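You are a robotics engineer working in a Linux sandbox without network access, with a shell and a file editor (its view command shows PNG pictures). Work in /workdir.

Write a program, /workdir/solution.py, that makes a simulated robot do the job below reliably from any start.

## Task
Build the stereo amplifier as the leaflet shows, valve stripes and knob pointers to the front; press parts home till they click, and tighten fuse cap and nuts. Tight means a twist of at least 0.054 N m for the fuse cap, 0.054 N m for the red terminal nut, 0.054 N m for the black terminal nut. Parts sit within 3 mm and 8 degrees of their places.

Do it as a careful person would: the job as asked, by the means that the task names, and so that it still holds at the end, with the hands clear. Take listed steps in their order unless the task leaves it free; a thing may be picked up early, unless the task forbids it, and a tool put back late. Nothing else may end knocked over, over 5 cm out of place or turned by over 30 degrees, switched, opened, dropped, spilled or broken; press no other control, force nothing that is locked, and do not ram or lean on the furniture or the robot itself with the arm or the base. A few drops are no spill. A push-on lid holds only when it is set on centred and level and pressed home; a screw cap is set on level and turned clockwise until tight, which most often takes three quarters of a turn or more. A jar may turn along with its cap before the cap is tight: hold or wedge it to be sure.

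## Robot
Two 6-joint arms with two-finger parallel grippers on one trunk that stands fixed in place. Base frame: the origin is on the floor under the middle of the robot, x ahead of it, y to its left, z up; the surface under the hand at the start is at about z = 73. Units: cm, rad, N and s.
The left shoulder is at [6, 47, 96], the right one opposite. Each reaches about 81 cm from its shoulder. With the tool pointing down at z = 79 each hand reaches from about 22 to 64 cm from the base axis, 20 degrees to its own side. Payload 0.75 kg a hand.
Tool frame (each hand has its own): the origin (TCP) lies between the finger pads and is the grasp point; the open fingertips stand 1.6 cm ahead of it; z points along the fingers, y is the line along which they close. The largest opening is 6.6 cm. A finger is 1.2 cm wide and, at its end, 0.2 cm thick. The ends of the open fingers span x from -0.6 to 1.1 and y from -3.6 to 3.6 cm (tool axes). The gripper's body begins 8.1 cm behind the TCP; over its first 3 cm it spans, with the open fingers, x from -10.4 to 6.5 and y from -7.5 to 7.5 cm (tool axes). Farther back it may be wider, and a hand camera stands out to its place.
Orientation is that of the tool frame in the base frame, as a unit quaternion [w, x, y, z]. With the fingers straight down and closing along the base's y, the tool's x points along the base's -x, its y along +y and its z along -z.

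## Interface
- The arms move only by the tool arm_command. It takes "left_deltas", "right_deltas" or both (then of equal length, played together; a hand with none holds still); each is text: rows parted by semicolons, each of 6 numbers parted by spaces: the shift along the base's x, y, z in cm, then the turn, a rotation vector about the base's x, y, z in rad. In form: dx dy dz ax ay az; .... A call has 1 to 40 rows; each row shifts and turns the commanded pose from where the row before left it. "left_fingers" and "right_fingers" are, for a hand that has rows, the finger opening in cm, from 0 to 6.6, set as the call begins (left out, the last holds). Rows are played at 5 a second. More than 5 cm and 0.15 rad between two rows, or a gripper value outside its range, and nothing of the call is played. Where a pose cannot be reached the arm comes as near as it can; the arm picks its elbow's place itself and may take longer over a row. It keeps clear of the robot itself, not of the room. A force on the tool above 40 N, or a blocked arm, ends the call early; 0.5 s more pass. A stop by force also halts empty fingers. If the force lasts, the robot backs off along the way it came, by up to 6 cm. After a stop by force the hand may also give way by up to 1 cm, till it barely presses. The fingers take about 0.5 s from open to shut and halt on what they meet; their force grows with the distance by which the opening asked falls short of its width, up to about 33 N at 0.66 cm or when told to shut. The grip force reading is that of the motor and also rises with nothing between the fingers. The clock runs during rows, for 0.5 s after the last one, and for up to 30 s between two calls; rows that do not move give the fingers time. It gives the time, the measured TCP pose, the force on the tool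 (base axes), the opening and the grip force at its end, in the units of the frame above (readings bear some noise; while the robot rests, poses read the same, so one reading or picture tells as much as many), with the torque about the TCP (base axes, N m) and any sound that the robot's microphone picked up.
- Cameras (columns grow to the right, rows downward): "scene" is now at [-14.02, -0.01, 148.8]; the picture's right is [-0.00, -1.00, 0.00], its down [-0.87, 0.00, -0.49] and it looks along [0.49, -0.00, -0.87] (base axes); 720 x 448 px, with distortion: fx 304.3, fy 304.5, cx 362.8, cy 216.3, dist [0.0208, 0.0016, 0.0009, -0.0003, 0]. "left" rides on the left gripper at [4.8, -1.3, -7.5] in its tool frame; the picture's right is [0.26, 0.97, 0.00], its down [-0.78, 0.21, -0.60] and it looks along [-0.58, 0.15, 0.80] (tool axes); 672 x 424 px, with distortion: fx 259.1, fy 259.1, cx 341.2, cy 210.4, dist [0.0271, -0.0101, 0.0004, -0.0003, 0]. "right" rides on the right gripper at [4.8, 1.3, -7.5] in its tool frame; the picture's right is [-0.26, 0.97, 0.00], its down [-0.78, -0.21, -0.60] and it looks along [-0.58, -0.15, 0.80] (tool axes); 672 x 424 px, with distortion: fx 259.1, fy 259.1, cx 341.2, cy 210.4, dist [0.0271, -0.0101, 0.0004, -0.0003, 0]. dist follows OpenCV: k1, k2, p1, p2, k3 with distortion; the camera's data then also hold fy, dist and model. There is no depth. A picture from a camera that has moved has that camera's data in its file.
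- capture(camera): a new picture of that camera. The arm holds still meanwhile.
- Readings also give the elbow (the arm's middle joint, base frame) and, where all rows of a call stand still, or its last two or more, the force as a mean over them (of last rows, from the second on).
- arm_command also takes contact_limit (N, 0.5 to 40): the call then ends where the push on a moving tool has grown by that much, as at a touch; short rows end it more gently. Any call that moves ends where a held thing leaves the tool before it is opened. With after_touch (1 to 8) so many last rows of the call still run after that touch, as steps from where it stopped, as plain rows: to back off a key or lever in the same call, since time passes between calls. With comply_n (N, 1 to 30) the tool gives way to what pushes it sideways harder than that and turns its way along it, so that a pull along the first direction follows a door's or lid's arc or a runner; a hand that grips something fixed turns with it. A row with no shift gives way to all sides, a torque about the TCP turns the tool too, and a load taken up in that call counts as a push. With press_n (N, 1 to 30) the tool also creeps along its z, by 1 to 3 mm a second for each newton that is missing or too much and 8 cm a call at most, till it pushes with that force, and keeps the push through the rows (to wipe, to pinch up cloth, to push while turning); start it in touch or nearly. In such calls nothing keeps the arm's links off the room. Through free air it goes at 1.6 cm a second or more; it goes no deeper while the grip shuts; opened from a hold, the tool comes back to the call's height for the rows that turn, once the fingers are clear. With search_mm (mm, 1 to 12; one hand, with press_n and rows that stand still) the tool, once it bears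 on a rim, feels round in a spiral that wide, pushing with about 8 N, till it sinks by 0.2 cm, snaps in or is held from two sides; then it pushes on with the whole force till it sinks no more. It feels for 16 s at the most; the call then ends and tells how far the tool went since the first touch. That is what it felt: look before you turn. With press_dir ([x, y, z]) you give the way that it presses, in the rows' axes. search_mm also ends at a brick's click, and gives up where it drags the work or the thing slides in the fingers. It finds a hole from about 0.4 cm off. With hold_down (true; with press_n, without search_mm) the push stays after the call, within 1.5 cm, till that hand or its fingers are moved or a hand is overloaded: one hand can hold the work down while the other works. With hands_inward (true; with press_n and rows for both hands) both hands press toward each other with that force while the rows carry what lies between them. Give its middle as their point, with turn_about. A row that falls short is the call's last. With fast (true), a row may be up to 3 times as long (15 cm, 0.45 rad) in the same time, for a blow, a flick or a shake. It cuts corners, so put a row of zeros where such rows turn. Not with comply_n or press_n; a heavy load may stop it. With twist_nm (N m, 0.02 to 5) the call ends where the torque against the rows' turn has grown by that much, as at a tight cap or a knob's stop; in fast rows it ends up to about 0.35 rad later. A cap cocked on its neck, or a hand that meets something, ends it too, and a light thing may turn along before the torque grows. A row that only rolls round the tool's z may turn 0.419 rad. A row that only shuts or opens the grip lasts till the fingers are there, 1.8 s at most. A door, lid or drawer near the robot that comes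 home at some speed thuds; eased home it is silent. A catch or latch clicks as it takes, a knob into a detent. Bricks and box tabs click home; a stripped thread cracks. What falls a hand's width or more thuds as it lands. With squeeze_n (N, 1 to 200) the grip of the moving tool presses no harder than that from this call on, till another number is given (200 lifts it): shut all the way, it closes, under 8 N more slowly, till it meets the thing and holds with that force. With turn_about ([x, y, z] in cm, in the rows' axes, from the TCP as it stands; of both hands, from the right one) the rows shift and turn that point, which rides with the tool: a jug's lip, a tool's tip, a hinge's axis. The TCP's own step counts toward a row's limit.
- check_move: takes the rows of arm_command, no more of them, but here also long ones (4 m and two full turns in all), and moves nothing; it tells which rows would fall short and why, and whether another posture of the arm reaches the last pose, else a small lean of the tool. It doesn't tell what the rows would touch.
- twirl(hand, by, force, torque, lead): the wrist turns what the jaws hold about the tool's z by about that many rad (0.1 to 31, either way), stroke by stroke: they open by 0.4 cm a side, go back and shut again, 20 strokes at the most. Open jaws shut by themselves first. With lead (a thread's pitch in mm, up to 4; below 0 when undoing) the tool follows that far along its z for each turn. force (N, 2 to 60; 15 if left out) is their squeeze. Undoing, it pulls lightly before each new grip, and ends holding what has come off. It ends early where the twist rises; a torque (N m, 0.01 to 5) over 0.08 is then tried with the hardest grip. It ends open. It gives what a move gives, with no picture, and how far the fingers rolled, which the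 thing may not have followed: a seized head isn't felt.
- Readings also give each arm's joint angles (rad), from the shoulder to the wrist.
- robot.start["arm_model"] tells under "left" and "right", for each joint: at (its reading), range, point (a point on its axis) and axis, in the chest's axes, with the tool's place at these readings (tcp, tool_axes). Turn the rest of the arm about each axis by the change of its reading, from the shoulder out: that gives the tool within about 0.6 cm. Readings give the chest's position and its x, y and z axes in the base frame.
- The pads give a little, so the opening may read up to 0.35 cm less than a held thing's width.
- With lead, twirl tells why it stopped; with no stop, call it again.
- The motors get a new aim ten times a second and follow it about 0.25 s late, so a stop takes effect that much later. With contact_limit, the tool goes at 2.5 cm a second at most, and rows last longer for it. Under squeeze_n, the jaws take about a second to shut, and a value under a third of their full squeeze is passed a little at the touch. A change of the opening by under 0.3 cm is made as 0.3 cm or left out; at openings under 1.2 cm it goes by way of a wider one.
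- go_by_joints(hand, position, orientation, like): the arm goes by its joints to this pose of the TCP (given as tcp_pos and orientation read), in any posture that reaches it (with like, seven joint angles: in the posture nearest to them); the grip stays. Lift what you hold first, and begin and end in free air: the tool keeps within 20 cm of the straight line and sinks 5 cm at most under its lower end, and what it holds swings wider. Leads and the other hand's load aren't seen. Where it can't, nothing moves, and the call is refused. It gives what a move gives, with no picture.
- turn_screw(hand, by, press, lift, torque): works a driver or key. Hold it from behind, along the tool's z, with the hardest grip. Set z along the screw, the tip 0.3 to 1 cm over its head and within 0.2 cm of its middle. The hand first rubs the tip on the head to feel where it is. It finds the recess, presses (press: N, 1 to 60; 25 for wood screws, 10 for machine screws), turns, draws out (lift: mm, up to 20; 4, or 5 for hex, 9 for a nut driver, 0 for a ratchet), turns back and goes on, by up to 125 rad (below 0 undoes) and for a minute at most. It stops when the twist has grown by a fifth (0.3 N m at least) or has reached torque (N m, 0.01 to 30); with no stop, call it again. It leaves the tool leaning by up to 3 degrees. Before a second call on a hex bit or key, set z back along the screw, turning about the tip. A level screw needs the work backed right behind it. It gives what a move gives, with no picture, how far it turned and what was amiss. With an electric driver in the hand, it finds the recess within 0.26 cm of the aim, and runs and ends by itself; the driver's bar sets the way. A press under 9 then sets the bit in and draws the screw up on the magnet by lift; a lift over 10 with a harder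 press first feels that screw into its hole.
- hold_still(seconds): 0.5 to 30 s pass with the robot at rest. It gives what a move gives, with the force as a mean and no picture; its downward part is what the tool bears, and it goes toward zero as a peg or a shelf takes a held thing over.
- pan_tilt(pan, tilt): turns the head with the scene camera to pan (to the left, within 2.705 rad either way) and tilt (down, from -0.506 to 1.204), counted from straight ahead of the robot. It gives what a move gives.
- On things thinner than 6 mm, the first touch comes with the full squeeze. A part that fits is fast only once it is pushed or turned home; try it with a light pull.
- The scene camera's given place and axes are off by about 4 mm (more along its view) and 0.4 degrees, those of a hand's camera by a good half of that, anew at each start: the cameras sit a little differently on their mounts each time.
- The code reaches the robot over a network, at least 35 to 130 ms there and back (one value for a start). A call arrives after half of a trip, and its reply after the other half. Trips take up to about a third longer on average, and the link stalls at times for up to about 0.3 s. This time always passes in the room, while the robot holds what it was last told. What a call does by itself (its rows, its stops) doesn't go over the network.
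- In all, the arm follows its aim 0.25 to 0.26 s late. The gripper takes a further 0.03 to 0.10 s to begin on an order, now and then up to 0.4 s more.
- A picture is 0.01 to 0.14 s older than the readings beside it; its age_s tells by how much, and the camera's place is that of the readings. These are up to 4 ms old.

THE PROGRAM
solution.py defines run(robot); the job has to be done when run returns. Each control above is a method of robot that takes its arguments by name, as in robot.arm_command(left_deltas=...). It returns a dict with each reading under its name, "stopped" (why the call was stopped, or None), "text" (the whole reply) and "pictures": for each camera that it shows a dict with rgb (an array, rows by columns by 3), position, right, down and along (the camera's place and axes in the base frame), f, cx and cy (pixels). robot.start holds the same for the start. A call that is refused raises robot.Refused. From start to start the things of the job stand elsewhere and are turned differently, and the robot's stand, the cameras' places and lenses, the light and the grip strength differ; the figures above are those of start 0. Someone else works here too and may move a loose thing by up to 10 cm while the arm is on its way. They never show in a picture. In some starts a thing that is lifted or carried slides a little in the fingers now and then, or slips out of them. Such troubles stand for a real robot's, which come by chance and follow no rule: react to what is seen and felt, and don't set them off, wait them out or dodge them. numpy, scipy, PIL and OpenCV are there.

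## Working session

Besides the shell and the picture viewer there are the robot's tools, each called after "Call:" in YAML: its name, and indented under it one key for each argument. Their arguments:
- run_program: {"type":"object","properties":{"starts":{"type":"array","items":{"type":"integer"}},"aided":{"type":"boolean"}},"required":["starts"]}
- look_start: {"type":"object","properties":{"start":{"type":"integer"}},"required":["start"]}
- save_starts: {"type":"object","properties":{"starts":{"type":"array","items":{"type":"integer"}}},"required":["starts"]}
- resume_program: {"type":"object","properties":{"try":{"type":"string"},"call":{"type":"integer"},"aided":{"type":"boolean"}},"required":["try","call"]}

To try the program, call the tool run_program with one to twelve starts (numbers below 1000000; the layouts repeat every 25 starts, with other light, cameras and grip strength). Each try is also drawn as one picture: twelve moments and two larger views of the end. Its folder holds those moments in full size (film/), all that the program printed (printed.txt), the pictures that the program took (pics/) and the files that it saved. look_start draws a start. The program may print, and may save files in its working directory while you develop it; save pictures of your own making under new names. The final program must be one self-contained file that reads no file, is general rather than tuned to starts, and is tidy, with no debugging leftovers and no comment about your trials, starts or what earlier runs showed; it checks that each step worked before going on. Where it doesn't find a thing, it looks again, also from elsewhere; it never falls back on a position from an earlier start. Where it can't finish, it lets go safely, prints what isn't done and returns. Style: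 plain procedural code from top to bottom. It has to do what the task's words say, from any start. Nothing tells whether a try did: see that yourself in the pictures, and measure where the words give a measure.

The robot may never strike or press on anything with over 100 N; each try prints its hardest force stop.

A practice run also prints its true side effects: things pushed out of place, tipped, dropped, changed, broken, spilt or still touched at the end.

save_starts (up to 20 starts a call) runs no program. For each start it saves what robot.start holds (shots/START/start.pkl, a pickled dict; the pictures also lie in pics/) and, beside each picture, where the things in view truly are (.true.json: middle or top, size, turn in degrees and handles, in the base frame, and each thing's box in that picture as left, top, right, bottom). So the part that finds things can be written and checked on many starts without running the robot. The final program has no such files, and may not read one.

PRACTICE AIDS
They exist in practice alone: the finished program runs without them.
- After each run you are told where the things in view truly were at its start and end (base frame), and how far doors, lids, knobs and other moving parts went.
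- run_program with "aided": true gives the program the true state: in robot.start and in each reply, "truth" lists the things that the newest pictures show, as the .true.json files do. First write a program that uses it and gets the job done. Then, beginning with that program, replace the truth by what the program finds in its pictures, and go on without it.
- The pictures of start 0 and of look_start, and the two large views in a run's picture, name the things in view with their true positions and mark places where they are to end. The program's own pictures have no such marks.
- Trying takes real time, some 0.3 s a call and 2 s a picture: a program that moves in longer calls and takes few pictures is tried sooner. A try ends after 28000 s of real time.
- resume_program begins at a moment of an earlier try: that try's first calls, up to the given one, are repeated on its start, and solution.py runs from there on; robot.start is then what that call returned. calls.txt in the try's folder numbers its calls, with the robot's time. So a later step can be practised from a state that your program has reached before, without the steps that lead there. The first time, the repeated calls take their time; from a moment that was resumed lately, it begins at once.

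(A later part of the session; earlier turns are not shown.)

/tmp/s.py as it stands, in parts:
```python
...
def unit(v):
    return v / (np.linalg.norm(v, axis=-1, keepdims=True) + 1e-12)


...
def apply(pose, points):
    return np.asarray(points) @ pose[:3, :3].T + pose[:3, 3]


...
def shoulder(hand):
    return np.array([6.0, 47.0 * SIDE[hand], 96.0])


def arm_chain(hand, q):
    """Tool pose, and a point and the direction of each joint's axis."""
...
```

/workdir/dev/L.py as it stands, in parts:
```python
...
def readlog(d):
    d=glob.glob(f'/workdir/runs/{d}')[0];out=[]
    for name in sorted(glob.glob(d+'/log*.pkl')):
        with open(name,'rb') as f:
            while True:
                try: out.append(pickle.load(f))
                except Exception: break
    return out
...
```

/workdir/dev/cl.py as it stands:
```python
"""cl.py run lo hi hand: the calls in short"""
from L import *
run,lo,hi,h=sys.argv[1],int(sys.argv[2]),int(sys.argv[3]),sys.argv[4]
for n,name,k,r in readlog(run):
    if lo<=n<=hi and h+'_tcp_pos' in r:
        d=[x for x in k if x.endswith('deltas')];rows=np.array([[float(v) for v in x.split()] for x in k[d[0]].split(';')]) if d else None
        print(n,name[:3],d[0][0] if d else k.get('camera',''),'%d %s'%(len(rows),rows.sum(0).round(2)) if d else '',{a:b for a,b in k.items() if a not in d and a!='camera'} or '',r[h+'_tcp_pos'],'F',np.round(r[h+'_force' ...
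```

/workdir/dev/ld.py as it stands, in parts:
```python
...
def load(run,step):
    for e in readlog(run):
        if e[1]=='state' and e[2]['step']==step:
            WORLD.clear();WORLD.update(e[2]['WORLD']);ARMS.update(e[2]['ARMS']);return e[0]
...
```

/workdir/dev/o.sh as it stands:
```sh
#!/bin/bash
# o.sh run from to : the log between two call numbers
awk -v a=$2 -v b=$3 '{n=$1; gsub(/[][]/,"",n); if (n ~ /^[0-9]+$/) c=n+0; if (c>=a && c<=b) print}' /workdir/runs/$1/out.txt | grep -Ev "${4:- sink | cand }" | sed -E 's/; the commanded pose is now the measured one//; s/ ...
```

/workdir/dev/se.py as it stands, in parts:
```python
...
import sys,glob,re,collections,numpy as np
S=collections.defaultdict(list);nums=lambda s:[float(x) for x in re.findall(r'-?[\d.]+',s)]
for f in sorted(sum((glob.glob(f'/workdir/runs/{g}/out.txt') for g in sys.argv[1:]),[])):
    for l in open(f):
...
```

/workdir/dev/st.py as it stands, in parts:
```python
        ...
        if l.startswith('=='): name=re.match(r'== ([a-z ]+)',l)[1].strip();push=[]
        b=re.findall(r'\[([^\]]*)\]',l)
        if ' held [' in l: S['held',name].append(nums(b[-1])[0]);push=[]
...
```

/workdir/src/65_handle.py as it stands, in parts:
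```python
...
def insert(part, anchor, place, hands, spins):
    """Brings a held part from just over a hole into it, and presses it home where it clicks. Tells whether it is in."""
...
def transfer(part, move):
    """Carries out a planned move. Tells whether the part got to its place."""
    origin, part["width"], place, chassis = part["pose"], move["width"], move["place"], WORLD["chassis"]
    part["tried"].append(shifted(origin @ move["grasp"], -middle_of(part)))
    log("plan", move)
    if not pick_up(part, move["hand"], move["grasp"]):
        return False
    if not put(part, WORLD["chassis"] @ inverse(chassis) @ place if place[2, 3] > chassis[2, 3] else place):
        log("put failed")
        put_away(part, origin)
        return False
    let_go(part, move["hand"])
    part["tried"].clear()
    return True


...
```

```bash
cd /workdir/dev; python cl.py 031_start17 1136 1186 right | cut -c1-150 | sed 's/  */ /g; s/ 0\. 0\. 0\. *\]/]/'; python - <<'E'
from L import *
for n,name,k,r in readlog('031_start17'):
    if 1166<=n<=1182 and r.get('truth'): print(n,[(t['centre'],t['tilt'],t['yaw']) for t in r['truth'] if t['name']=='small driver valve' and t['centre'][1]>-10],r.get('right_joint angles'))
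    if n==1172 and 'text' in r: print([l for l in r['text'].split('\n') if not l.startswith(('left','right','chest'))])
E
```

```text
1136 arm r 2 [0.56 0.05 0.14] [50.27, 5.57, 84.03] F [-11. -11. 1.] T [0.16, -0.18, -0.04] 1.94 
1137 arm r 2 [ 0.05 -0.11 -0.57] [50.37, 5.51, 83.5] F [-10. -12. 1.] T [0.13, -0.06, -0.03] 1.94 
1138 arm r 2 [-0.27 0.32 -0.02] [50.36, 5.56, 83.49] F [-7. -8. 1.] T [0.01, 0.05, 0.02] 1.94 
1139 arm r 2 [-0.11 -0.08 0.06] [50.37, 5.56, 83.49] F [-0. -0. 2.] T [-0.14, 0.14, 0.04] 1.94 
1140 arm r 2 [0.24 0.09 0.64] [50.45, 5.68, 84.1] F [-11. -12. 0.] T [0.2, -0.1, -0.06] 1.94 
1141 arm r 3 [0.04 0.07 1.03] [50.5, 5.76, 84.8] F [-10. -11. -1.] T [0.19, -0.12, -0.04] 1.94 
1142 arm r 3 [ 0.24 -0.12 1.2] [50.44, 5.71, 85.3] F [-8. -9. -2.] T [0.19, -0.12, -0.05] 1.94 
1143 arm r 3 [0.03 0.01 0.96] [50.56, 5.81, 86.18] F [-8. -9. -3.] T [0.19, -0.1, -0.02] 1.94 
1144 arm r 3 [-0.18 -0.32 1.1] [50.38, 5.52, 85.75] F [12. 13. -2.] T [0.09, -0.08, 0.0] 1.94 
1145 arm r 4 [ 0.01 0.04 -1.63] [50.35, 5.42, 84.94] F [ 6. 7. -1.] T [-0.21, 0.16, 0.05] 1.94 
1146 arm r 4 [-0.38 0.31 -1.52] [50.35, 5.68, 84.63] F [7. 6. 1.] T [-0.18, 0.15, 0.04] 1.94 
1147 arm r 3 [ 0.27 -0.41 -0.55] [50.27, 5.4, 83.75] F [6. 7. 0.] T [-0.23, 0.17, 0.06] 1.94 
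1148 arm r 3 [0.43 0.48 1.] [50.78, 5.98, 85.69] F [-12. -14. -1.] T [0.2, -0.11, -0.06] 1.94 
1149 arm r 4 [-0.37 -0.44 1.34] [50.3, 5.36, 84.49] F [11. 14. -2.] T [0.01, -0.05, 0.01] 1.94 
1150 arm r 3 [-0.21 0.34 -0.9] [50.22, 5.49, 84.44] F [ 7. 7. -1.] T [-0.14, 0.21, 0.03] 1.94 
1151 arm r 3 [-0.01 0. -1.25] [50.33, 5.61, 84.06] F [7. 7. 0.] T [-0.24, 0.13, 0.06] 1.94 
1152 arm r 2 [-0.06 -0.04 -0.37] [50.24, 5.57, 83.64] F [7. 8. 0.] T [-0.22, 0.11, 0.0] 1.94 
1153 arm r 2 [ 0.31 -0.31 -0.47] [50.32, 5.55, 83.53] F [3. 4. 1.] T [-0.24, 0.12, 0.02] 1.94 
1154 arm r 2 [-0.06 -0. -0.3] [50.34, 5.58, 83.49] F [6. 5. 2.] T [-0.21, 0.15, 0.02] 1.94 
1155 arm r 2 [ 0.03 -0.08 -0.08] [50.36, 5.57, 83.4] F [6. 7. 4.] T [-0.25, 0.12, 0.0] 1.94 
1156 arm r 2 [0.26 0.19 0.51] [50.54, 5.61, 84.02] F [-12. -12. 1.] T [0.18, -0.11, 0.0] 1.94 
1157 arm r 2 [-0.46 0.06 0.33] [50.41, 5.51, 83.74] F [7. 7. 1.] T [-0.06, 0.14, 0.05] 1.94 
1158 arm r 2 [-0.11 0.02 -0.22] [50.29, 5.47, 83.43] F [9. 9. 2.] T [-0.13, 0.17, 0.06] 1.94 
1159 arm r 2 [-0.04 0.02 -0.39] [50.34, 5.52, 83.28] F [10. 10. 4.] T [-0.22, 0.17, 0.07] 1.94 
1160 arm r 2 [ 0. 0. -0.2] [50.34, 5.52, 83.28] F [6. 6. 5.] T [-0.24, 0.13, 0.03] 1.94 
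1161 arm r 2 [ 0. 0. -0.2] [50.34, 5.53, 83.28] F [5. 6. 5.] T [-0.35, 0.22, 0.05] 1.94 
1162 arm r 2 [-0. -0.01 -0.2] [50.33, 5.53, 83.28] F [8. 7. 8.] T [-0.29, 0.15, 0.03] 1.94 
1163 arm r 5 [-0.57 -0.88 -2.4 -0.04 0.03 0.01] [50.23, 5.49, 83.12] F [11. 12. 10.] T [0.14, -0.15, 0.02] 1.94 
1164 arm r 2 [ 0. 0. -0.2] [50.22, 5.49, 83.1] F [12. 14. 12.] T [-0.01, 0.02, 0.04] 1.94 
1165 arm r 6 [ 0.7 0.85 3.72 0.05 -0.05 0. ] [50.22, 5.48, 83.13] F [7. 8. 0.] T [-0.07, 0.15, 0.07] 1.94 
1168 arm r 7 [-0.81 -1.01 -3.98 -0.06 0.06 0. ] [50.19, 5.46, 83.16] F [ 8. 9. 10.] T [0.31, -0.22, -0.02] 1.94 
1169 arm r 4 [-0.62 -0.7 -2.13 -0.04 0.03 0. ] [50.09, 5.23, 82.95] F [ 4. 3. 16.] T [0.41, -0.36, -0.06] 1.94 
1170 arm r 2 [-0.44 -0.49 -1.42] [50.04, 5.19, 82.84] F [14. 15. 26.] T [-0.15, 0.12, 0.1] 1.94 
1171 arm r 2 [ 0.17 0.15 -0.34] [50.04, 5.19, 82.84] F [-7. -9. 23.] T [0.37, -0.22, -0.05] 1.94 
1172 arm r 2 [-1.23 -1.11 -2.61] [49.66, 4.38, 81.81] F [-22. -25. 14.] T [-0.16, -0.07, -0.17] 1.17 STOP
1173 arm r 2 [0. 0. 0.] [49.9, 4.31, 82.04] F [2. 2. 3.] T [-0.24, 0.13, 0.06] 0.0 
1176 arm r 3 [ 0.42 -0.08 0.6] [49.85, 4.3, 82.19] F [-6. -7. -1.] T [0.12, -0.16, -0.02] 0.0 
1177 arm r 3 [0.14 0.01 0.69] [49.87, 4.35, 82.53] F [-6. -7. -2.] T [0.18, -0.13, -0.05] 0.0 
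1178 arm r 3 [-0.19 0.35 1.16] [49.88, 4.47, 83.15] F [-1. -3. -2.] T [0.14, -0.08, -0.06] 0.0 
1179 arm r 3 [-0. -0.64 0.96] [49.76, 4.09, 83.49] F [10. 11. -4.] T [0.02, -0.09, -0.01] 0.0 
1180 arm r 2 [ 0.16 0.28 -0.58] [49.92, 4.25, 83.88] F [-6. -6. -3.] T [0.14, -0.18, -0.01] 0.0 
1181 arm r 6 [0.15 0.19 2.8] [50.13, 4.5, 85.78] F [-2. -4. -4.] T [0.21, -0.12, 0.0] 0.0 
1184 arm r 3 [0. 0. 0.] {'right_fingers': 3.58} [50.08, 4.49, 85.77] F [-3. -3. -4.] T [0.07, -0.2, -0.02] 3.6 
1185 arm r 2 [-0.18 0.1 0.28] [50.06, 4.48, 85.84] F [-0. -1. -4.] T [0.17, -0.14, -0.01] 3.6 
1186 arm r 2 [-0.03 -0.06 0.21] [50.07, 4.52, 85.98] F [ 5. 6. -3.] T [0.18, -0.19, -0.06] 3.6 
1166 [([50.8, 5.4, 82.7], 1, -89.0)] None
1167 [([50.8, 5.4, 82.7], 1, -89.0)] None
1168 [([50.7, 5.3, 82.8], 1, -89.0)] [0.838, 0.988, 0.0, 0.857, 0.175, 0.696, -0.34]
1169 [([50.6, 5.0, 82.6], 9, -90.0)] [0.838, 0.988, 0.0, 0.857, 0.173, 0.71, -0.34]
1170 [([50.5, 4.9, 82.5], 11, -89.0)] [0.836, 0.974, 0.0, 0.899, 0.185, 0.663, -0.354]
1171 [([50.5, 4.9, 82.5], 11, -89.0)] [0.836, 0.974, 0.0, 0.897, 0.185, 0.667, -0.354]
1172 [([51.0, 5.8, 82.5], 12, -90.0)] [0.833, 0.951, 0.0, 0.979, 0.202, 0.604, -0.377]
['t: 2131.8', 'head pan, tilt: [0.0, 0.901]', 'heard: snap', 'stops so far: 1, the hardest at 50 N', 'stopped in row 2 (right hand): the force on the tool passed its limit at 50 N (the readings are from after the stop); the commanded pose is now the measured one']
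1173 [([54.7, 8.1, 80.2], 90, 107.0)] [0.829, 0.949, 0.0, 0.977, 0.201, 0.607, -0.377]
1174 [([54.7, 8.1, 80.2], 90, 107.0)] None
1175 [([54.7, 8.1, 80.2], 90, 107.0)] None
1176 [([54.7, 8.1, 80.2], 90, 108.0)] [0.829, 0.948, 0.0, 0.97, 0.201, 0.621, -0.377]
1177 [([54.7, 8.1, 80.2], 90, 108.0)] [0.829, 0.948, 0.0, 0.956, 0.201, 0.641, -0.375]
1178 [([54.7, 8.1, 80.2], 90, 108.0)] [0.831, 0.948, 0.0, 0.934, 0.187, 0.67, -0.354]
1179 [([54.7, 8.1, 80.2], 90, 108.0)] [0.827, 0.929, 0.0, 0.956, 0.19, 0.672, -0.361]
1180 [([54.7, 8.1, 80.2], 90, 108.0)] [0.827, 0.929, 0.0, 0.948, 0.19, 0.67, -0.363]
1181 [([54.7, 8.1, 80.2], 90, 108.0)] [0.827, 0.927, 0.0, 0.88, 0.176, 0.752, -0.342]
1182 [([54.7, 8.1, 80.2], 90, 108.0)] None
```

```bash
cd /workdir; cat > dev/pv.py <<'E'
"""pv.py part-word globs: each press in short: sideways mm / height mm / N"""
import sys,glob,re,numpy as np
nums=lambda s:[float(x) for x in re.findall(r'-?[\d.]+',s)]
for f in sorted(sum((glob.glob(f'/workdir/runs/{g}/out.txt') for g in sys.argv[2:]),[])):
    o=[];on=False
    for l in open(f):
        if l.startswith('=='):
            if on and len(o)>1: print(f.split('/')[3].replace('_start','/'),' '.join(o))
            on=sys.argv[1] in l;o=[l.split(' t ')[0].split()[-2]]
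        if not on: continue
        b=re.findall(r'\[([^\]]*)\]',l);w=l.split()
        if ' plan ' in l and 'no plan' not in l: o.append(w[2][0].upper()+w[4]+'h'+w[6])
        if ' top ' in l: o.append('TOP'+w[2][0].upper()+w[3][:-3])
        if ' misfit ' in l: o.append('m%.0f'%(57*nums(b[0])[2]))
        if ' feel ' in l: o.append('G')
        if ' push [' in l: v=nums(b[0]);o.append('%.0f/%.0f'%(np.hypot(*v[:2]),nums(l.split(']')[2])[0]))
        for k in ('snap','pop','put failed','passed its'):
            if k in l: o.append(k.upper()[:5])
        if 'SEATED' in l: o.append('=t'+w[-1])
E
python dev/pv.py small '029*' '031*' | cut -c1-200
```

```text
39:Run 022: octal key tolerance +-5 deg (blocked at h 1.21-1.31 when yaw is wrong; 1.36+ when off sideways); small valve about +-4. Rack yaw estimates mostly within 1 deg, small valve sometimes 6-27 deg off. logs now chunked (log*.pkl).
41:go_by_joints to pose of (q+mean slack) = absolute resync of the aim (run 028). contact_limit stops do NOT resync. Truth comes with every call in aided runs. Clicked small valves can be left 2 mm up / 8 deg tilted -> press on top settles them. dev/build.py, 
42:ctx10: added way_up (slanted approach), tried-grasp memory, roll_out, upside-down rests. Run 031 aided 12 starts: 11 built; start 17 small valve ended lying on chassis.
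029/10 5.3 R-35h1.1 1/9 G m1 1/10 2/9 1/9 2/11 SNAP 1/12 m1 =t0
029/10 -5.3 R-15h1.0 0/12 m0 0/11 SNAP 2/17 m5 =t4
029/11 5.3 R-35h1.1 R-35h1.1 0/8 G m5 1/7 2/14 2/21 2/26 2/27 m9 1/8 m1 0/10 m1 0/9 1/16 2/24 2/21 SNAP PASSE m6 TOPL-25 4/11 4/20 =t3
029/11 -5.3 R-15h1.0 0/9 m1 0/11 SNAP 3/15 m6 TOPR-15 3/12 1/20 =t1
029/13 5.3 R-35h1.1 1/16 G m3 0/10 0/16 SNAP 1/24 m3 =t3
029/13 -5.3 R-15h1.0 0/12 G m3 0/13 SNAP 1/16 m2 =t1
029/14 5.3 R-35h1.1 1/10 G m2 0/10 m0 0/11 2/16 SNAP 2/25 m5 TOPL0 2/9 1/22 =t0
029/14 -5.3 R-15h1.0 0/14 m0 0/13 0/16 SNAP 1/21 m2 =t2
029/16 5.3 R-35h1.1 0/11 m1 1/13 SNAP 2/12 m2 =t4
029/16 -5.3 R-15h1.0 0/12 m0 0/11 SNAP 1/17 m3 =t3
029/3 5.3 R-35h1.1 0/9 G m9 1/12 SNAP 1/16 m1 =t2
029/3 -5.3 R-15h1.0 1/13 m1 SNAP 1/10 m1 =t0
029/4 5.3 R-25h1.0 1/10 G m8 PUT F m1 R35h1.1 0/9 G m6 SNAP 0/9 m1 =t1
029/4 -5.3 R-15h1.0 0/11 G m9 1/9 SNAP 1/17 m1 =t1
029/5 5.3 R-35h1.1 1/10 m1 1/9 4/16 m11 PUT F m1 R-35h1.1 1/11 m1 0/10 SNAP 2/13 m3 =t4
029/5 -5.3 R-15h1.0 0/11 G m4 0/13 SNAP 1/16 m4 =t4
029/7 5.3 R-35h1.1 0/11 G m5 1/14 m3 1/11 3/17 3/26 SNAP 1/22 m1 =t0
029/7 -5.3 R-25h1.0 1/10 m1 1/10 0/15 SNAP 1/22 m3 =t3
029/8 5.3 R-35h1.1 1/9 G m1 1/15 SNAP 1/15 m1 =t2
029/8 -5.3 R-15h1.0 0/11 G m9 0/11 m1 0/12 m1 1/11 SNAP 0/14 m2 =t1
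031/15 5.3 R-35h1.1 1/9 m0 1/12 3/13 3/24 3/23 SNAP PASSE m2 TOPL0 0/9 1/18 =t1
031/15 -5.3 R-15h1.0 1/9 G m3 0/14 1/17 SNAP 1/23 m3 =t3
031/17 5.3 R-35h1.1 0/9 m1 1/9 3/16 3/25 3/23 SNAP PASSE POP m1 PUT F R-45h1.1 1/8 m1 1/8 1/12 2/17 2/24 1/30 1/30 m8 2/12 m1 0/9 0/8 m1 0/11 0/16 SNAP 0/22 m2 =t2
031/17 -5.3 TOPL-25 TOPL-25 TOPL-25 TOPL-25 TOPL25 TOPL35 TOPL35 TOPL35 TOPL35 TOPL35
031/18 5.3 R-35h1.1 1/10 m1 1/9 2/16 SNAP 2/21 m5 TOPL0 1/12 0/17 =t0
031/18 -5.3 R-15h1.0 0/9 G m7 1/15 SNAP 0/14 m1 TOPL0 1/15 1/21 =t1
031/19 5.3 R-35h1.1 0/11 G m6 1/15 SNAP 0/17 m1 =t0
031/19 -5.3 R-15h1.0 0/8 G m1 0/12 SNAP 1/18 m2 =t1
031/25 5.3 R0h2.1 R45h1.1 0/11 G m1 0/13 SNAP 1/15 m1 =t1
031/25 -5.3 R-45h1.1 0/12 G m2 0/10 SNAP 0/20 m1 TOPL0 1/12 1/17 =t0
031/26 5.3 R-35h1.1 3/9 G m15 PUT F m2 R35h1.1 1/10 m1 1/9 1/16 SNAP 2/21 m6 TOPL-25 4/13 4/17 =t0
031/26 -5.3 R-15h1.0 0/10 m1 0/12 SNAP 1/14 m5 =t4
031/27 5.3 R-35h1.1 0/10 G m1 1/10 m1 1/13 1/17 SNAP 1/25 m3 =t4
031/27 -5.3 R-15h1.0 0/9 G m6 0/11 m1 1/14 m1 SNAP 0/16 m0 =t1
031/31 5.3 R-35h1.1 0/11 G m15 1/13 m2 2/14 1/12 SNAP 1/30 m1 =t0
031/31 -5.3 R-15h1.0 0/9 m0 1/11 SNAP 1/16 m2 =t2
031/34 5.3 R0h2.1 R-35h1.1 1/10 m1 1/12 1/16 SNAP 1/22 m3 =t4
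031/34 -5.3 R35h2.1 0/10 G m3 SNAP 0/8 m1 =t1
031/37 5.3 R-35h1.1 1/8 G m7 2/8 SNAP 1/15 m1 =t2
031/37 -5.3 R-15h1.0 1/11 G m3 1/13 SNAP 1/13 m1 =t0
031/38 5.3 R-35h1.1 1/12 m1 1/10 SNAP 2/14 m2 =t4
031/38 -5.3 R-15h1.0 0/13 m0 0/11 SNAP 1/14 m3 =t2
031/61 5.3 R-35h1.1 0/10 G m9 1/11 2/18 2/27 2/23 m9 PUT F m1 R35h1.1 1/9 G m1 1/11 1/9 1/9 m1 1/11 1/21 1/27 SNAP 0/28 m2 TOPL-25 2/16 3/21 =t3
031/61 -5.3 R-15h1.0 0/10 m1 0/11 1/13 SNAP 2/23 m7 TOPR-15 3/14 3/20 =t4
```

```bash
cd /workdir/dev; cat > slim.py <<'E'
"""slim.py globs: logs without pictures, cached"""
from L import *
def slim(run):
    f=f'/workdir/runs/{run}/slim.pkl'
    if not os.path.exists(f):
        pickle.dump([(n,a,k,{x:y for x,y in r.items() if x!='pictures'}) for n,a,k,r in readlog(run) if a!='state'],open(f,'wb'))
    return pickle.load(open(f,'rb'))
def runs(*g): return sorted(os.path.basename(d) for x in g for d in glob.glob('/workdir/runs/'+x))
E
cat > /tmp/a.py <<'E'
import sys;sys.path.insert(0,'/workdir/dev')
from slim import *
import re
nums=lambda s:[float(x) for x in re.findall(r'-?[\d.]+',s)]
rows=[]
for run in runs('029*','031*'):
    T={n:r['truth'] for n,a,k,r in slim(run) if r.get('truth')}
    L=open(f'/workdir/runs/{run}/out.txt').read().split('\n== ')
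    for blk in L:
        if not blk.startswith('small') or 'SEATED' not in blk: continue
        ls=blk.split('\n');y=float(ls[0].split()[3])
        i=[j for j,l in enumerate(ls) if ' push [' in l][0];v=nums(ls[i]);s=nums(ls[i-1]) if 'sink' in ls[i-1] else [0]*4
        g=any(' feel ' in l for l in ls[i+1:i+3])
        e=int([l for l in ls if 'SEATED' in l][-1].split()[0])
        ch=[t for n in range(int(v[0]),int(v[0])-30,-1) for t in T.get(n,[]) if t['name']=='fuse cap'] or None
        if not ch:
            ch=[t for n in range(int(v[0]),int(v[0])-30,-1) for t in T.get(n,[]) if t['name']=='pointer knob'][:2];seat=np.mean([t['centre'] for t in ch],0)+(3.4,y,0)
        else: seat=np.array(ch[0]['centre'])+(3.8,y,0)
        t=min([t for t in T[int(v[0])-1] if t['name'].startswith('small')],key=lambda t:math.dist(t['centre'],seat))
        rows.append((g,y,s[3],v[3],*(10*(t['centre']-seat)[:2]),t['centre'][2],t['yaw']+90,t['tilt'],nums([l for l in ls[i+1:i+3] if ' feel ' in l][0])[3] if g else 0))
for r in sorted(rows): print(' '.join('%5.1f'%x for x in r))
E
python /tmp/a.py
```

```text
  0.0  -5.3   5.7   4.4   0.0   0.0  82.9  -1.0   0.0   0.0
  0.0  -5.3   5.7   4.6   0.0   0.0  82.8  -1.0   0.0   0.0
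  0.0  -5.3   5.8   3.8   0.0   0.0  82.8   1.0   1.0   0.0
  0.0  -5.3   5.8   4.2   0.0   1.0  82.8   0.0   1.0   0.0
  0.0  -5.3   6.1   4.1   1.0   1.0  82.9   1.0   1.0   0.0
  0.0  -5.3   6.1   4.7   0.0   1.0  82.9   1.0   1.0   0.0
  0.0  -5.3   6.1   4.7   0.0   0.0  82.8   0.0   0.0   0.0
  0.0  -5.3   6.6   4.0   0.0   1.0  82.9   1.0   1.0   0.0
  0.0  -5.3   7.0   3.6   1.0   1.0  83.0   1.0   0.0   0.0
  0.0  -5.3   7.1   4.1   1.0   1.0  82.9   0.0   1.0   0.0
  0.0   5.3   5.5   4.1   0.0   0.0  82.8   0.0   1.0   0.0
  0.0   5.3   6.1   4.3   1.0   1.0  82.9   0.0   0.0   0.0
  0.0   5.3   6.4   4.9   0.0   0.0  82.9  -2.0   1.0   0.0
  0.0   5.3   6.5   4.8   1.0   0.0  82.9  -1.0   1.0   0.0
  0.0   5.3   7.2   4.3   1.0   1.0  83.0   0.0   0.0   0.0
  0.0   5.3   7.2   4.5   1.0   1.0  83.0   1.0   0.0   0.0
  0.0   5.3   7.4   4.5   2.0   2.0  83.0  -1.0   1.0   0.0
  1.0  -5.3   5.9   5.5   0.0   0.0  82.8  -1.0   0.0   3.7
  1.0  -5.3   6.0   4.9   1.0   0.0  82.8   0.0   0.0   2.8
  1.0  -5.3   6.0   5.0   0.0   0.0  82.8   0.0   1.0   3.9
  1.0  -5.3   6.0   5.5   0.0   0.0  82.9   0.0   0.0   3.1
  1.0  -5.3   6.1   5.8   0.0   1.0  82.9   0.0   0.0   3.2
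  1.0  -5.3   6.2   5.7   0.0   0.0  82.9  -3.0   0.0   3.8
  1.0  -5.3   6.2   6.1   0.0   1.0  82.9   0.0   1.0   3.8
  1.0  -5.3   6.3   5.6   0.0   0.0  82.9   1.0   0.0   3.9
  1.0  -5.3   6.3   5.6   1.0   1.0  82.9   1.0   0.0   3.4
  1.0  -5.3   6.5   6.1  -1.0   0.0  82.9  -4.0   1.0   4.5
  1.0  -5.3   6.8   6.1   1.0  -1.0  82.9   2.0   1.0   3.8
  1.0   5.3   5.5   5.5   0.0  -1.0  82.8   0.0   2.0   3.3
  1.0   5.3   6.0   4.9   1.0   0.0  82.9   1.0   0.0   3.9
  1.0   5.3   6.2   5.6   0.0   0.0  82.9   1.0   0.0   3.6
  1.0   5.3   6.3   6.1   0.0   0.0  82.9   0.0   1.0   8.0
  1.0   5.3   6.4   5.1   0.0   1.0  82.9   0.0   0.0   2.5
  1.0   5.3   6.6   5.9   0.0   0.0  82.9  -1.0   1.0   3.4
  1.0   5.3   6.7   5.6   0.0   1.0  82.9   0.0   1.0   2.9
  1.0   5.3   6.8   5.2   0.0   1.0  82.9  -1.0   1.0   3.5
  1.0   5.3   6.8   5.3   0.0   1.0  82.9   1.0   1.0   5.7
  1.0   5.3   6.9   5.0   1.0   1.0  82.9  -1.0   0.0   4.4
  1.0   5.3   6.9   5.2   1.0   1.0  82.9   0.0   1.0   3.8
  1.0   5.3   7.0   7.0   1.0   0.0  83.0   0.0   1.0   3.5
  1.0   5.3   7.1   5.4   0.0   1.0  82.9   1.0   1.0   4.5
  1.0   5.3   7.1   6.1   1.0   1.0  82.9  -1.0   1.0   4.7
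  1.0   5.3   7.4   6.2   2.0   2.0  83.0   0.0   1.0   4.5
```

```bash
cd /workdir; for p in jewel knob transf capac shield "output valve" rect; do echo "# $p: $(python dev/pv.py "$p" '029*' '031*' | wc -l)"; python dev/pv.py "$p" '029*' '031*' | grep -E "PASSE|POP|PUT|TOP| G " | cut -c1-190; done
```

```text
# jewel: 22
029/11 -15 R-115h0.8 R60h0.5 m1 1/12 1/21 1/27 1/33 1/34 m2 1/15 1/22 1/27 2/33 2/35 m2 TOPR0 0/10 1/17 SNAP 1/27 =t3.8]
029/14 -15 R-60h0.5 1/9 m1 0/15 1/24 1/30 1/33 m0 1/13 1/24 1/28 1/37 m2 TOPR0 0/12 1/19 SNAP 1/28 =t4.4]
029/16 -15 R68h0.5 PUT F R68h0.5 m2 SNAP 0/13 m6 =t1.4]
029/4 -15 R-68h0.5 1/10 m2 1/13 SNAP 1/21 m1 TOPR0 1/11 0/19 =t2.2]
029/5 -15 R90h0.7 R90h0.7 R60h0.5 m1 0/17 1/24 1/29 1/36 m1 0/16 1/26 1/30 1/35 m1 TOPR0 1/12 SNAP 1/20 =t4.9]
029/7 -15 R68h0.5 0/10 m2 0/14 0/22 0/30 1/36 m1 0/14 0/23 0/37 m1 TOPR-15 1/10 3/16 SNAP 1/25 =t2.5]
031/17 -15 R60h0.5 m0 1/13 SNAP 1/22 m1 TOPR0 4/10 4/14 =t2.5]
031/25 -15 R68h0.5 m5 m5 PUT F R68h0.5 m5 PUT F R68h0.5 R-90h0.7 R60h0.5 1/8 m2 1/15 1/23 1/30 1/36 m1 1/15 1/24 1/29 1/36 m1 TOPR0 0/12 SNAP 1/17 =t5.7]
031/26 -15 R68h0.5 0/10 m3 0/14 1/22 1/28 PASSE m2 1/15 1/25 1/30 1/35 m2 TOPR0 1/13 SNAP 1/20 =t4.8]
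031/37 -15 R-45h0.4 1/15 SNAP G m1 =t1.6]
031/38 -15 R-45h0.4 0/5 m1 0/14 0/20 1/28 1/33 1/34 m1 0/12 0/22 1/30 1/31 PASSE m1 SNAP TOPR0 2/10 2/17 2/27 2/27 PASSE =t5.6] R-15h0.3 POP 1/4 m0 0/12 SNAP 0/16 m6 =t3.6]
# knob: 44
029/3 -9.8 L15h0.8 m1 1/9 SNAP 0/19 m1 TOPL-15 1/9 1/15 =t0 R-15h0.8 POP 0/5 m1 0/8 0/16 SNAP 0/21 m1 =t0
029/3 9.8 L15h0.8 m2 1/19 SNAP 1/19 m1 TOPL0 2/17 2/19 =t0 L15h0.8 POP 1/2 m2 SNAP 0/20 m2 =t0
029/5 -9.8 L15h0.8 m1 0/10 0/13 SNAP 0/22 m1 TOPL0 1/18 1/21 =t0
029/8 -9.8 L-35h0.9 1/8 1/12 G m1 0/9 0/18 SNAP 0/23 m2 TOPR0 1/15 1/20 =t0
031/26 -9.8 L-45h0.9 2/6 2/10 G m1 0/9 1/14 SNAP 0/23 m1 =t0
031/27 -9.8 L-35h0.9 1/5 m2 1/10 1/16 SNAP 1/24 m2 TOPR0 3/12 3/18 =t0
031/27 9.8 L0h0.8 m1 0/13 SNAP 1/18 m1 TOPL0 0/11 0/20 =t0
031/34 9.8 L0h0.8 2/14 G m1 1/11 1/17 SNAP 1/24 m2 =t0
031/38 9.8 L0h0.8 m2 1/11 1/18 SNAP 0/26 m1 TOPL0 2/14 2/18 =t0
# transf: 44
029/14 13.3 L35h2.1 0/-0 m1 1/12 SNAP 0/14 m1 TOPL0 1/14 1/21 =t0
029/16 13.3 L-45h2.2 L-45h2.2 m1 1/14 1/20 SNAP 0/25 m1 TOPL0 0/15 0/20 =t0
029/3 13.3 L-68h2.4 L-35h2.1 m2 0/17 SNAP 1/23 m1 TOPL0 0/16 1/21 =t0
029/4 -13.3 R135h3.2 PASSE R-45h2.2 1/1 m1 1/8 SNAP 1/15 m1 TOPR-15 1/9 1/14 =t0
029/5 -13.3 R-53h2.3 m1 1/7 1/16 SNAP 1/19 m1 TOPR-15 0/10 1/16 =t0
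029/5 13.3 L-90h2.7 PUT F L-90h2.7 L-35h2.1 m1 0/7 0/14 SNAP 1/20 m1 =t0
029/8 13.3 L0h2.5 L-53h2.3 1/-0 m1 1/11 SNAP 0/16 m1 TOPL-15 0/12 0/17 =t0
031/15 -13.3 R-68h2.4 2/10 G m1 1/12 SNAP 1/21 m2 =t0
031/17 13.3 L-45h2.2 2/3 m2 1/10 SNAP 0/16 m1 TOPL-25 1/11 1/17 =t0
031/19 -13.3 R-45h2.2 m0 0/8 0/17 SNAP 0/20 m1 TOPR-15 2/11 1/17 =t0
031/19 13.3 L-35h2.1 1/-2 m1 1/8 SNAP 1/12 m1 TOPL-15 2/11 2/17 =t0
031/25 -13.3 R53h2.3 m1 1/12 1/17 SNAP 1/22 m1 TOPR-15 1/9 1/15 =t0
031/25 13.3 L90h2.7 L-45h2.2 1/-0 m1 1/11 SNAP 0/19 m1 TOPL0 1/11 1/18 =t0
031/31 -13.3 R-53h2.3 1/8 G m1 1/15 1/22 SNAP 1/26 m1 TOPR-15 1/11 1/13 =t0
031/31 13.3 L-68h2.4 L-45h2.2 1/12 G m1 1/13 0/19 SNAP 0/22 m1 =t0
031/34 13.3 L115h3.0 L-35h2.1 1/-1 m1 1/5 1/15 SNAP 0/20 m1 TOPL-15 1/12 0/15 =t0
031/37 13.3 L-90h2.7 L-53h3.4 m2 1/8 1/15 SNAP 0/22 m1 TOPL-25 1/11 1/18 =t0
031/61 -13.3 R-68h2.4 PASSE m2 1/10 SNAP 0/17 m1 =t0
# capac: 44
029/3 -7 L90h4.0 PUT F L90h4.0 L45h3.6 L-15h3.5 m1 1/8 1/16 SNAP 1/22 m1 =t0
031/26 -7 L-68h3.8 R-35h4.5 m2 2/9 m3 2/11 m3 TOPR-35 1/9 1/18 1/28 SNAP PASSE =t0
031/37 -7 L-45h3.6 R-35h4.5 2/6 m2 1/12 SNAP 1/19 POP m1 1/9 2/18 SNAP 0/22 m1 =t0
# shield: 44
029/10 -5.3 R45h4.0 1/12 G m1 1/12 2/18 SNAP 2/21 m1 =t0
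031/17 5.3 R60h4.1 1/12 G m3 0/11 0/18 SNAP 1/23 m1 =t0
031/26 5.3 R-68h4.2 2/15 G m3 0/12 SNAP 1/19 m1 =t0
031/26 -5.3 R68h4.2 3/10 G 4/8 m2 0/14 SNAP 0/18 m0 =t0
# output valve: 22
029/8 -10.5 L-53h4.3 0/11 G 2/10 m2 1/13 1/20 SNAP 1/23 m1 =t0
031/17 -10.5 L60h5.7 m1 1/9 2/17 SNAP PASSE m1 =t0
031/27 -10.5 L-53h4.3 4/4 m2 2/11 2/16 SNAP PASSE m1 =t0
# rect: 22
```

```bash
cd /workdir; for a in "031_start17 2141 2146" "031_start27 1560 1565" "031_start26 1139 1145" "031_start26 350 355" "031_start38 296 302" "031_start38 327 333" "031_start61 846 855" "031_start15 1229 1235" "031_start37 1078 1083"; do echo $a; dev/o.sh $a ' cand | held ' | cut -c1-100 | sed 's/stopped in row.*passed its limit//'; done
```

```text
031_start17 2141 2146
  2141 misfit [0.03 0.26 0.01] True True False
    2142 push [0.9 0.7 2.8] [0.1 -0.0 0.1] 9 F [4 -6 9]
    2143 push [0.4 1.5 2.6] [-0.1 0.1 0.4] 17 F [5 -6 17]
   [2144] ['heard: snap', ' at 4
031_start27 1560 1565
  1560 misfit [0.11 0.43 0.03] True True False
    1561 push [-1.7 1.0 2.4] [0.1 0.2 0.1] 11 F [-3 5 11]
    1562 push [-2.1 0.9 1.9] [-0.2 0.3 0.5] 16 F [7 -13 17]
   [1563] ['heard: snap', ' at 4
031_start26 1139 1145
    1139 sink [4.0 1.6 3.1] [0.6 -0.5 0.1] 7 F [11 8 9]
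   [1140] MOVED smoothing capacitor [60.4, -6.9, 82.2] 0 -> [60.2, -7.0, 82.2] 4
    1140 push [1.3 0.3 3.5] [0.0 -0.2 0.1] 9 F [11 8 11]
    1141 push [0.5 -0.4 2.7] [-0.1 0.0 -0.3] 18 F [17 13 21]
    1142 push [0.5 -0.1 2.3] [0.6 -1.0 0.1] 28 F [7 5 29]
   [1143] MOVED smoothing capacitor [60.2, -7.0, 82.2] 4 -> [60.3, -6.9, 82.1] 0
   [1143] ['heard: snap', ' at 
031_start26 350 355
  350 misfit [0.04 0.15 0.05] True True False
    351 push [-0.3 0.3 1.0] [-0.3 0.5 0.6] 14 F [0 -3 15]
    352 push [0.1 0.6 0.5] [0.1 0.5 0.6] 22 F [2 1 21]
    353 push [0.4 0.6 0.2] [0.8 0.0 0.8] 28 F [4 0 27]
   [354] [' at 49 N ']
031_start38 296 302
  296 misfit [0.03 0.10 0.01] False True False
    297 push [0.4 -0.2 1.1] [0.4 -0.2 -0.5] 12 F [-5 -1 12]
    298 push [0.4 0.0 0.9] [0.2 -0.4 -0.2] 22 F [-2 0 22]
    299 push [0.7 -0.1 1.0] [0.6 -0.6 -0.4] 30 F [5 0 30]
    300 push [0.7 -0.2 1.0] [0.6 -0.6 -0.4] 31 F [-10 -3 31]
   [301] [' at 46 N ']
031_start38 327 333
    327 sink [1.4 0.6 -0.1] [0.7 -0.8 -0.1] 12 F [4 4 13]
    328 push [1.6 1.0 -0.5] [0.4 -0.4 0.1] 10 F [-2 -3 10]
    329 push [1.4 0.7 -0.7] [0.3 -0.4 0.1] 17 F [-0 -1 17]
    330 push [1.7 0.6 -1.2] [0.4 -0.6 0.1] 27 F [10 9 29]
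    331 push [1.9 0.8 -1.1] [0.0 -0.2 0.1] 27 F [-10 -9 26]
   [332] [' at 41 N ']
031_start61 846 855
    846 hover [-0.1 -0.1 0.1] [0.1 0.5 0.2] 3 F [-8 2 3]
  847 grip [0.00 0.02 0.01] 5.17
   [853] [' at 40 N ']
031_start15 1229 1235
  1229 misfit [0.06 0.41 0.00] True True False
    1230 push [0.1 -0.5 3.9] [0.3 -0.2 0.1] 12 F [10 18 13]
    1231 push [-0.7 -2.8 1.6] [-0.2 0.2 0.3] 13 F [11 17 14]
    1232 push [-0.3 -2.6 1.2] [1.0 -0.4 0.2] 24 F [13 23 25]
    1233 push [-0.3 -2.6 1.2] [1.0 -0.4 0.2] 23 F [0 1 23]
   [1234] ['heard: snap', ' at 
031_start37 1078 1083
  1078 misfit [0.12 0.16 0.04] True True False
    1079 push [-1.1 0.2 0.6] [0.0 0.2 0.1] 12 F [-9 -5 11]
   [1080] ['heard: snap']
    1080 push [-1.0 0.1 -0.1] [-0.1 -0.1 0.6] 19 F [8 5 20]
   [1081] ['heard: pop']
  1083 misfit [0.11 0.01 0.01] False True False
```

```bash
cd /workdir/dev; cat > /tmp/a.py <<'E'
import sys;sys.path.insert(0,'/workdir/dev')
from slim import *
import re
D=[]
for run in runs('029*','031*'):
    P={int(l.split()[0]) for l in open(f'/workdir/runs/{run}/out.txt') if ' push [' in l}
    C={n:(k,r) for n,a,k,r in slim(run) if a=='arm_command'}
    for n in P:
        if n+1 not in C or n-1 not in P: continue
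        k,r=C[n+1];h=[x for x in k if x.endswith('deltas')][0][:-7]
        rows=np.array([[float(v) for v in x.split()] for x in k[h+'_deltas'].split(';')])
        if len(rows)!=2 or np.abs(rows[:,3:]).max()>0 or (n+1 not in P and not r['stopped']): continue
        r0=C[n][1];q=rq(r0,h);T,Pt,A=arm_chain(h,q);J=np.c_[np.cross(A,T[:3,3]-Pt),A];ps=np.linalg.inv(J)[:3]
        K=100*ps/GIVE@ps.T;s=np.cross(A,apply(T,FINGERTIP)-Pt);Cc=s.T*GIVE@s/100
        u=unit((T[:3,3]-shoulder(h))*(1,1,0));B=np.array([u,np.cross(Z,u),Z])
        D.append((run,n+1,bool(r['stopped']),q[2],B@rows[0],B@r0[h+'_force'],B@(np.array(r[h+'_force'])-r0[h+'_force']),-B@K@rows[0],-B@np.linalg.solve(Cc,rows[0])))
D.sort(key=lambda d:d[3]);print(len(D))
for d in D[:22]+D[22::7]: print(d[0][-2:],d[1],'S' if d[2] else ' ','q3 %.2f'%d[3],d[4].round(1),'F',d[5].round(),'dF',d[6].round(),'K',d[7].round(),'C',d[8].round())
E
python /tmp/a.py | sed 's/  */ /g; s/\. / /g; s/\.\]/]/g'
```

```text
Traceback (most recent call last):
  File "/tmp/a.py", line 16, in <module>
    D.append((run,n+1,bool(r['stopped']),q[2],B@rows[0],B@r0[h+'_force'],B@(np.array(r[h+'_force'])-r0[h+'_force']),-B@K@rows[0],-B@np.linalg.solve(Cc,rows[0])))
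                                              ~^~~~~~~~
ValueError: matmul: Input operand 1 has a mismatch in its core dimension 0, with gufunc signature (n?,k),(k,m?)->(n?,m?) (size 6 is different from 3)
```

```bash
cd /workdir/dev; sed -i 's/rows\[0\]/rows[0,:3]/g' /tmp/a.py; python /tmp/a.py | sed 's/  */ /g; s/\. / /g; s/\.\]/]/g'
```

```text
216
61 1195 q3 0.67 [-0.6 0 -1.4] F [ 4 1 18] dF [19 -2 11] K [378 -15 25] C [ 1 -0 4]
t7 1267 q3 0.67 [-0.6 0 -1.4] F [-6 -1 17] dF [28 -1 11] K [367 -12 23] C [1 0 4]
61 1313 q3 0.69 [-0.6 -0 -1.4] F [19 -1 22] dF [ 2 -2 6] K [295 -33 15] C [1 0 4]
11 1973 q3 0.73 [-0.6 0.1 -1.7] F [18 -4 17] dF [16 1 2] K [310 -23 23] C [9 1 2]
t7 1268 q3 0.73 [ 1.3 -0.3 1.2] F [22 -2 28] dF [-40 2 -7] K [-568 21 -22] C [-16 1 3]
61 1196 q3 0.73 [ 0.9 -0.3 0.9] F [23 -1 29] dF [-40 2 -7] K [-405 18 -19] C [-11 1 1]
61 1314 q3 0.74 [-0.3 -0.2 -0.8] F [21 -2 28] dF [-2 1 1] K [99 -9 7] C [-0 1 3]
26 1008 q3 0.77 [-0.5 0.1 -1.2] F [ 8 2 20] dF [13 4 6] K [164 37 7] C [ 2 -0 4]
17 2144 S q3 0.77 [-0.6 0.1 -1.7] F [ 7 0 17] dF [ 2 0 -23] K [276 -21 27] C [10 1 2]
t8 1591 q3 0.78 [-0.6 0 -1.5] F [-3 1 19] dF [29 -4 4] K [225 -29 17] C [4 0 3]
t4 1201 q3 0.80 [-0.5 -0.1 -1.1] F [ 6 -0 18] dF [17 -2 8] K [192 -21 19] C [1 0 4]
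34 1446 q3 0.81 [-0.6 0.1 -1.6] F [-2 1 19] dF [32 -3 5] K [229 -22 20] C [4 0 3]
27 618 q3 0.81 [-0.6 0 -1.3] F [ 2 -0 16] dF [21 -0 8] K [204 -8 13] C [1 0 4]
37 958 q3 0.81 [-0.5 0.1 -1.2] F [ 5 1 15] dF [13 3 7] K [119 32 5] C [ 3 -1 4]
17 871 q3 0.83 [-0.5 -0.1 -1.2] F [15 -2 15] dF [4 1 5] K [131 -27 7] C [1 0 4]
11 1417 q3 0.83 [-0.6 0 -1.4] F [12 -0 16] dF [12 -2 9] K [193 -7 12] C [1 0 4]
19 1143 q3 0.83 [-0.6 0 -1.1] F [11 1 19] dF [6 2 6] K [188 17 22] C [ 2 -0 4]
38 1555 q3 0.84 [-0.6 0.1 -1.5] F [-0 0 18] dF [30 -3 4] K [214 -20 21] C [6 1 3]
27 1031 q3 0.84 [-0.6 -0 -1.1] F [-0 1 18] dF [24 -3 8] K [183 -16 20] C [1 0 4]
15 1232 q3 0.85 [-0.7 0 -1.4] F [20 -2 14] dF [ 6 1 10] K [189 -6 12] C [1 0 4]
14 1228 q3 0.85 [-0.7 0 -1.4] F [ 1 1 16] dF [21 -2 11] K [186 -1 11] C [2 0 4]
t7 1567 q3 0.85 [-0.6 0.1 -1.6] F [10 -1 17] dF [17 -2 2] K [233 -11 35] C [10 1 2]
26 1400 q3 0.85 [-0.6 0 -1.4] F [16 -0 17] dF [16 -2 6] K [177 -14 12] C [2 0 4]
11 1418 q3 0.88 [ 0.2 -0.3 -0.3] F [23 -2 25] dF [-21 3 -4] K [-45 5 3] C [-6 1 4]
15 1234 S q3 0.90 [-1.8 0.4 -2.8] F [ 1 0 23] dF [-16 1 -29] K [455 -18 21] C [13 -1 3]
13 1042 q3 0.92 [-0.6 -0 -1.2] F [17 -2 22] dF [4 1 3] K [146 -10 15] C [1 0 4]
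t4 1275 q3 0.96 [-0.5 0.1 -1.2] F [-1 -3 13] dF [24 4 7] K [103 22 9] C [ 2 -0 4]
61 1400 q3 1.00 [-0.5 0 -1 ] F [11 0 15] dF [10 -0 10] K [112 -1 14] C [ 0 -0 4]
t3 1256 q3 1.03 [-0.5 0 -1 ] F [ 7 -0 17] dF [10 -1 7] K [108 3 16] C [ 1 -0 4]
t4 1837 q3 1.06 [-0.6 0 -1.2] F [11 -0 21] dF [11 1 4] K [126 -0 21] C [ 2 -0 4]
16 1626 q3 1.08 [-0.5 0 -0.9] F [ 7 0 20] dF [9 1 7] K [101 3 18] C [ 1 -0 4]
25 1780 q3 1.09 [-0.6 0 -0.9] F [ 0 1 18] dF [18 0 10] K [100 3 18] C [ 1 -0 4]
15 1655 q3 1.11 [-0.5 0 -0.9] F [-3 0 15] dF [23 1 9] K [93 5 17] C [ 1 -0 4]
11 880 q3 1.15 [-0.4 -0 -0.8] F [ 5 1 17] dF [11 -0 7] K [63 -4 9] C [0 0 4]
19 781 q3 1.21 [-0.5 -0 -1.1] F [ 4 -2 17] dF [11 -2 3] K [ 50 -11 8] C [1 0 4]
t4 1592 q3 1.24 [-0.5 0 -1.3] F [ 2 1 22] dF [ 5 -1 2] K [53 11 14] C [ 3 -1 3]
31 647 q3 1.28 [-0.4 0 -0.8] F [-1 -2 16] dF [14 3 10] K [46 5 7] C [ 0 -0 4]
34 759 q3 1.31 [-0.2 -0.4 -0.8] F [ 6 -2 20] dF [-4 3 4] K [1 3 9] C [-2 1 4]
38 1678 q3 1.34 [-0.6 -0 -0.9] F [11 -1 22] dF [2 1 1] K [64 -0 13] C [2 0 4]
10 1614 q3 1.38 [-0.4 0 -0.7] F [ 2 -0 22] dF [10 -0 6] K [42 -1 11] C [ 1 -0 4]
t7 1493 q3 1.43 [-0.5 0 -1.1] F [-2 -1 20] dF [2 1 4] K [30 7 12] C [ 2 -1 4]
25 1365 q3 1.55 [-0.5 0 -0.7] F [-2 -1 17] dF [15 2 7] K [37 3 9] C [ 1 -0 4]
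34 1375 q3 1.58 [-0.5 0.1 -1 ] F [ 2 -0 21] dF [ 3 -1 1] K [19 5 11] C [ 2 -1 3]
38 299 q3 1.62 [-0.4 -0 -0.7] F [-2 2 22] dF [ 6 -5 8] K [18 -4 7] C [-0 0 5]
14 281 q3 1.66 [-0.5 0.2 -0.9] F [-2 1 29] dF [-0 -3 9] K [18 -8 7] C [ 0 -1 5]
16 1752 q3 1.73 [-0.4 0 -0.5] F [-3 1 17] dF [12 0 9] K [24 -0 8] C [ 1 -0 4]
31 1659 q3 1.77 [-0.4 0 -0.5] F [-2 -0 15] dF [11 0 12] K [24 1 8] C [1 0 4]
18 273 q3 1.85 [-0.4 -0 -0.8] F [-1 -1 21] dF [-0 1 4] K [12 -3 13] C [0 0 5]
31 896 q3 1.88 [-0.4 0.1 -0.6] F [ 2 0 19] dF [1 1 2] K [15 3 10] C [ 1 -1 4]
t5 425 q3 2.03 [-0.4 -0 -0.9] F [-5 0 25] dF [2 2 5] K [10 -4 19] C [0 0 4]
```

```bash
cd /workdir; grep -n -A22 "def press_home" dev/src_021/*.py | cut -d- -f3- | head -30
```

```text
## context 8
Run 022: octal key tolerance +-5 deg (blocked at h 1.21-1.31 when yaw is wrong; 1.36+ when off sideways); small valve about +-4. Rack yaw estimates mostly within 1 deg, small valve sometimes 6-27 deg off. logs now chunked (log*.pkl).
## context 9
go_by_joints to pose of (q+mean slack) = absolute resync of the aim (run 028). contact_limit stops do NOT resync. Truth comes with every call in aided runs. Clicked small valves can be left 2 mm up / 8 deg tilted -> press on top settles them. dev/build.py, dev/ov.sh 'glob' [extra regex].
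dev/src_021/65_handle.py:126:def press_home(hand, point, goal, clicks):
    """Pushes harder and harder, easing what grows sideways, until more than so many clicks have been heard."""
    arm = ARMS[hand]
    for force in (8, 15):
        if WORLD["clicks"] <= clicks:
            push_down(hand, point, goal, force)
    first, slopes = arm["force"], point_slopes(hand, point)
    for _ in range(10):
        more = min(4.5, 34 - bearing(hand), 38 - np.linalg.norm(arm["force"]))
        change = 0.5 * (arm["force"] - first) * (1, 1, 0) - more * Z
        if (WORLD["clicks"] > clicks or height_over(hand, point, goal) < -0.8 or more < 1
                or not shift_aim(hand, [slopes.T * GIVE @ slopes @ change / 100])):
            break
        log("push", hand, point, goal, bearing(hand))


def misfit(part, place):
    """How far a part is off a place sideways and upward, and by what angle."""
    pose = inverse(place) @ part_pose(part)
    angles = [np.linalg.norm(rotvec(pose @ turned(spin, Z))) for spin in SPINS[::len(SPINS) // part["symmetry"]]]
    angle = min(angles) if part["symmetry"] <= 2 else np.arccos(np.clip(pose[2, 2], -1, 1))
    return np.array([np.hypot(*pose[:2, 3]), pose[2, 3], angle])
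```

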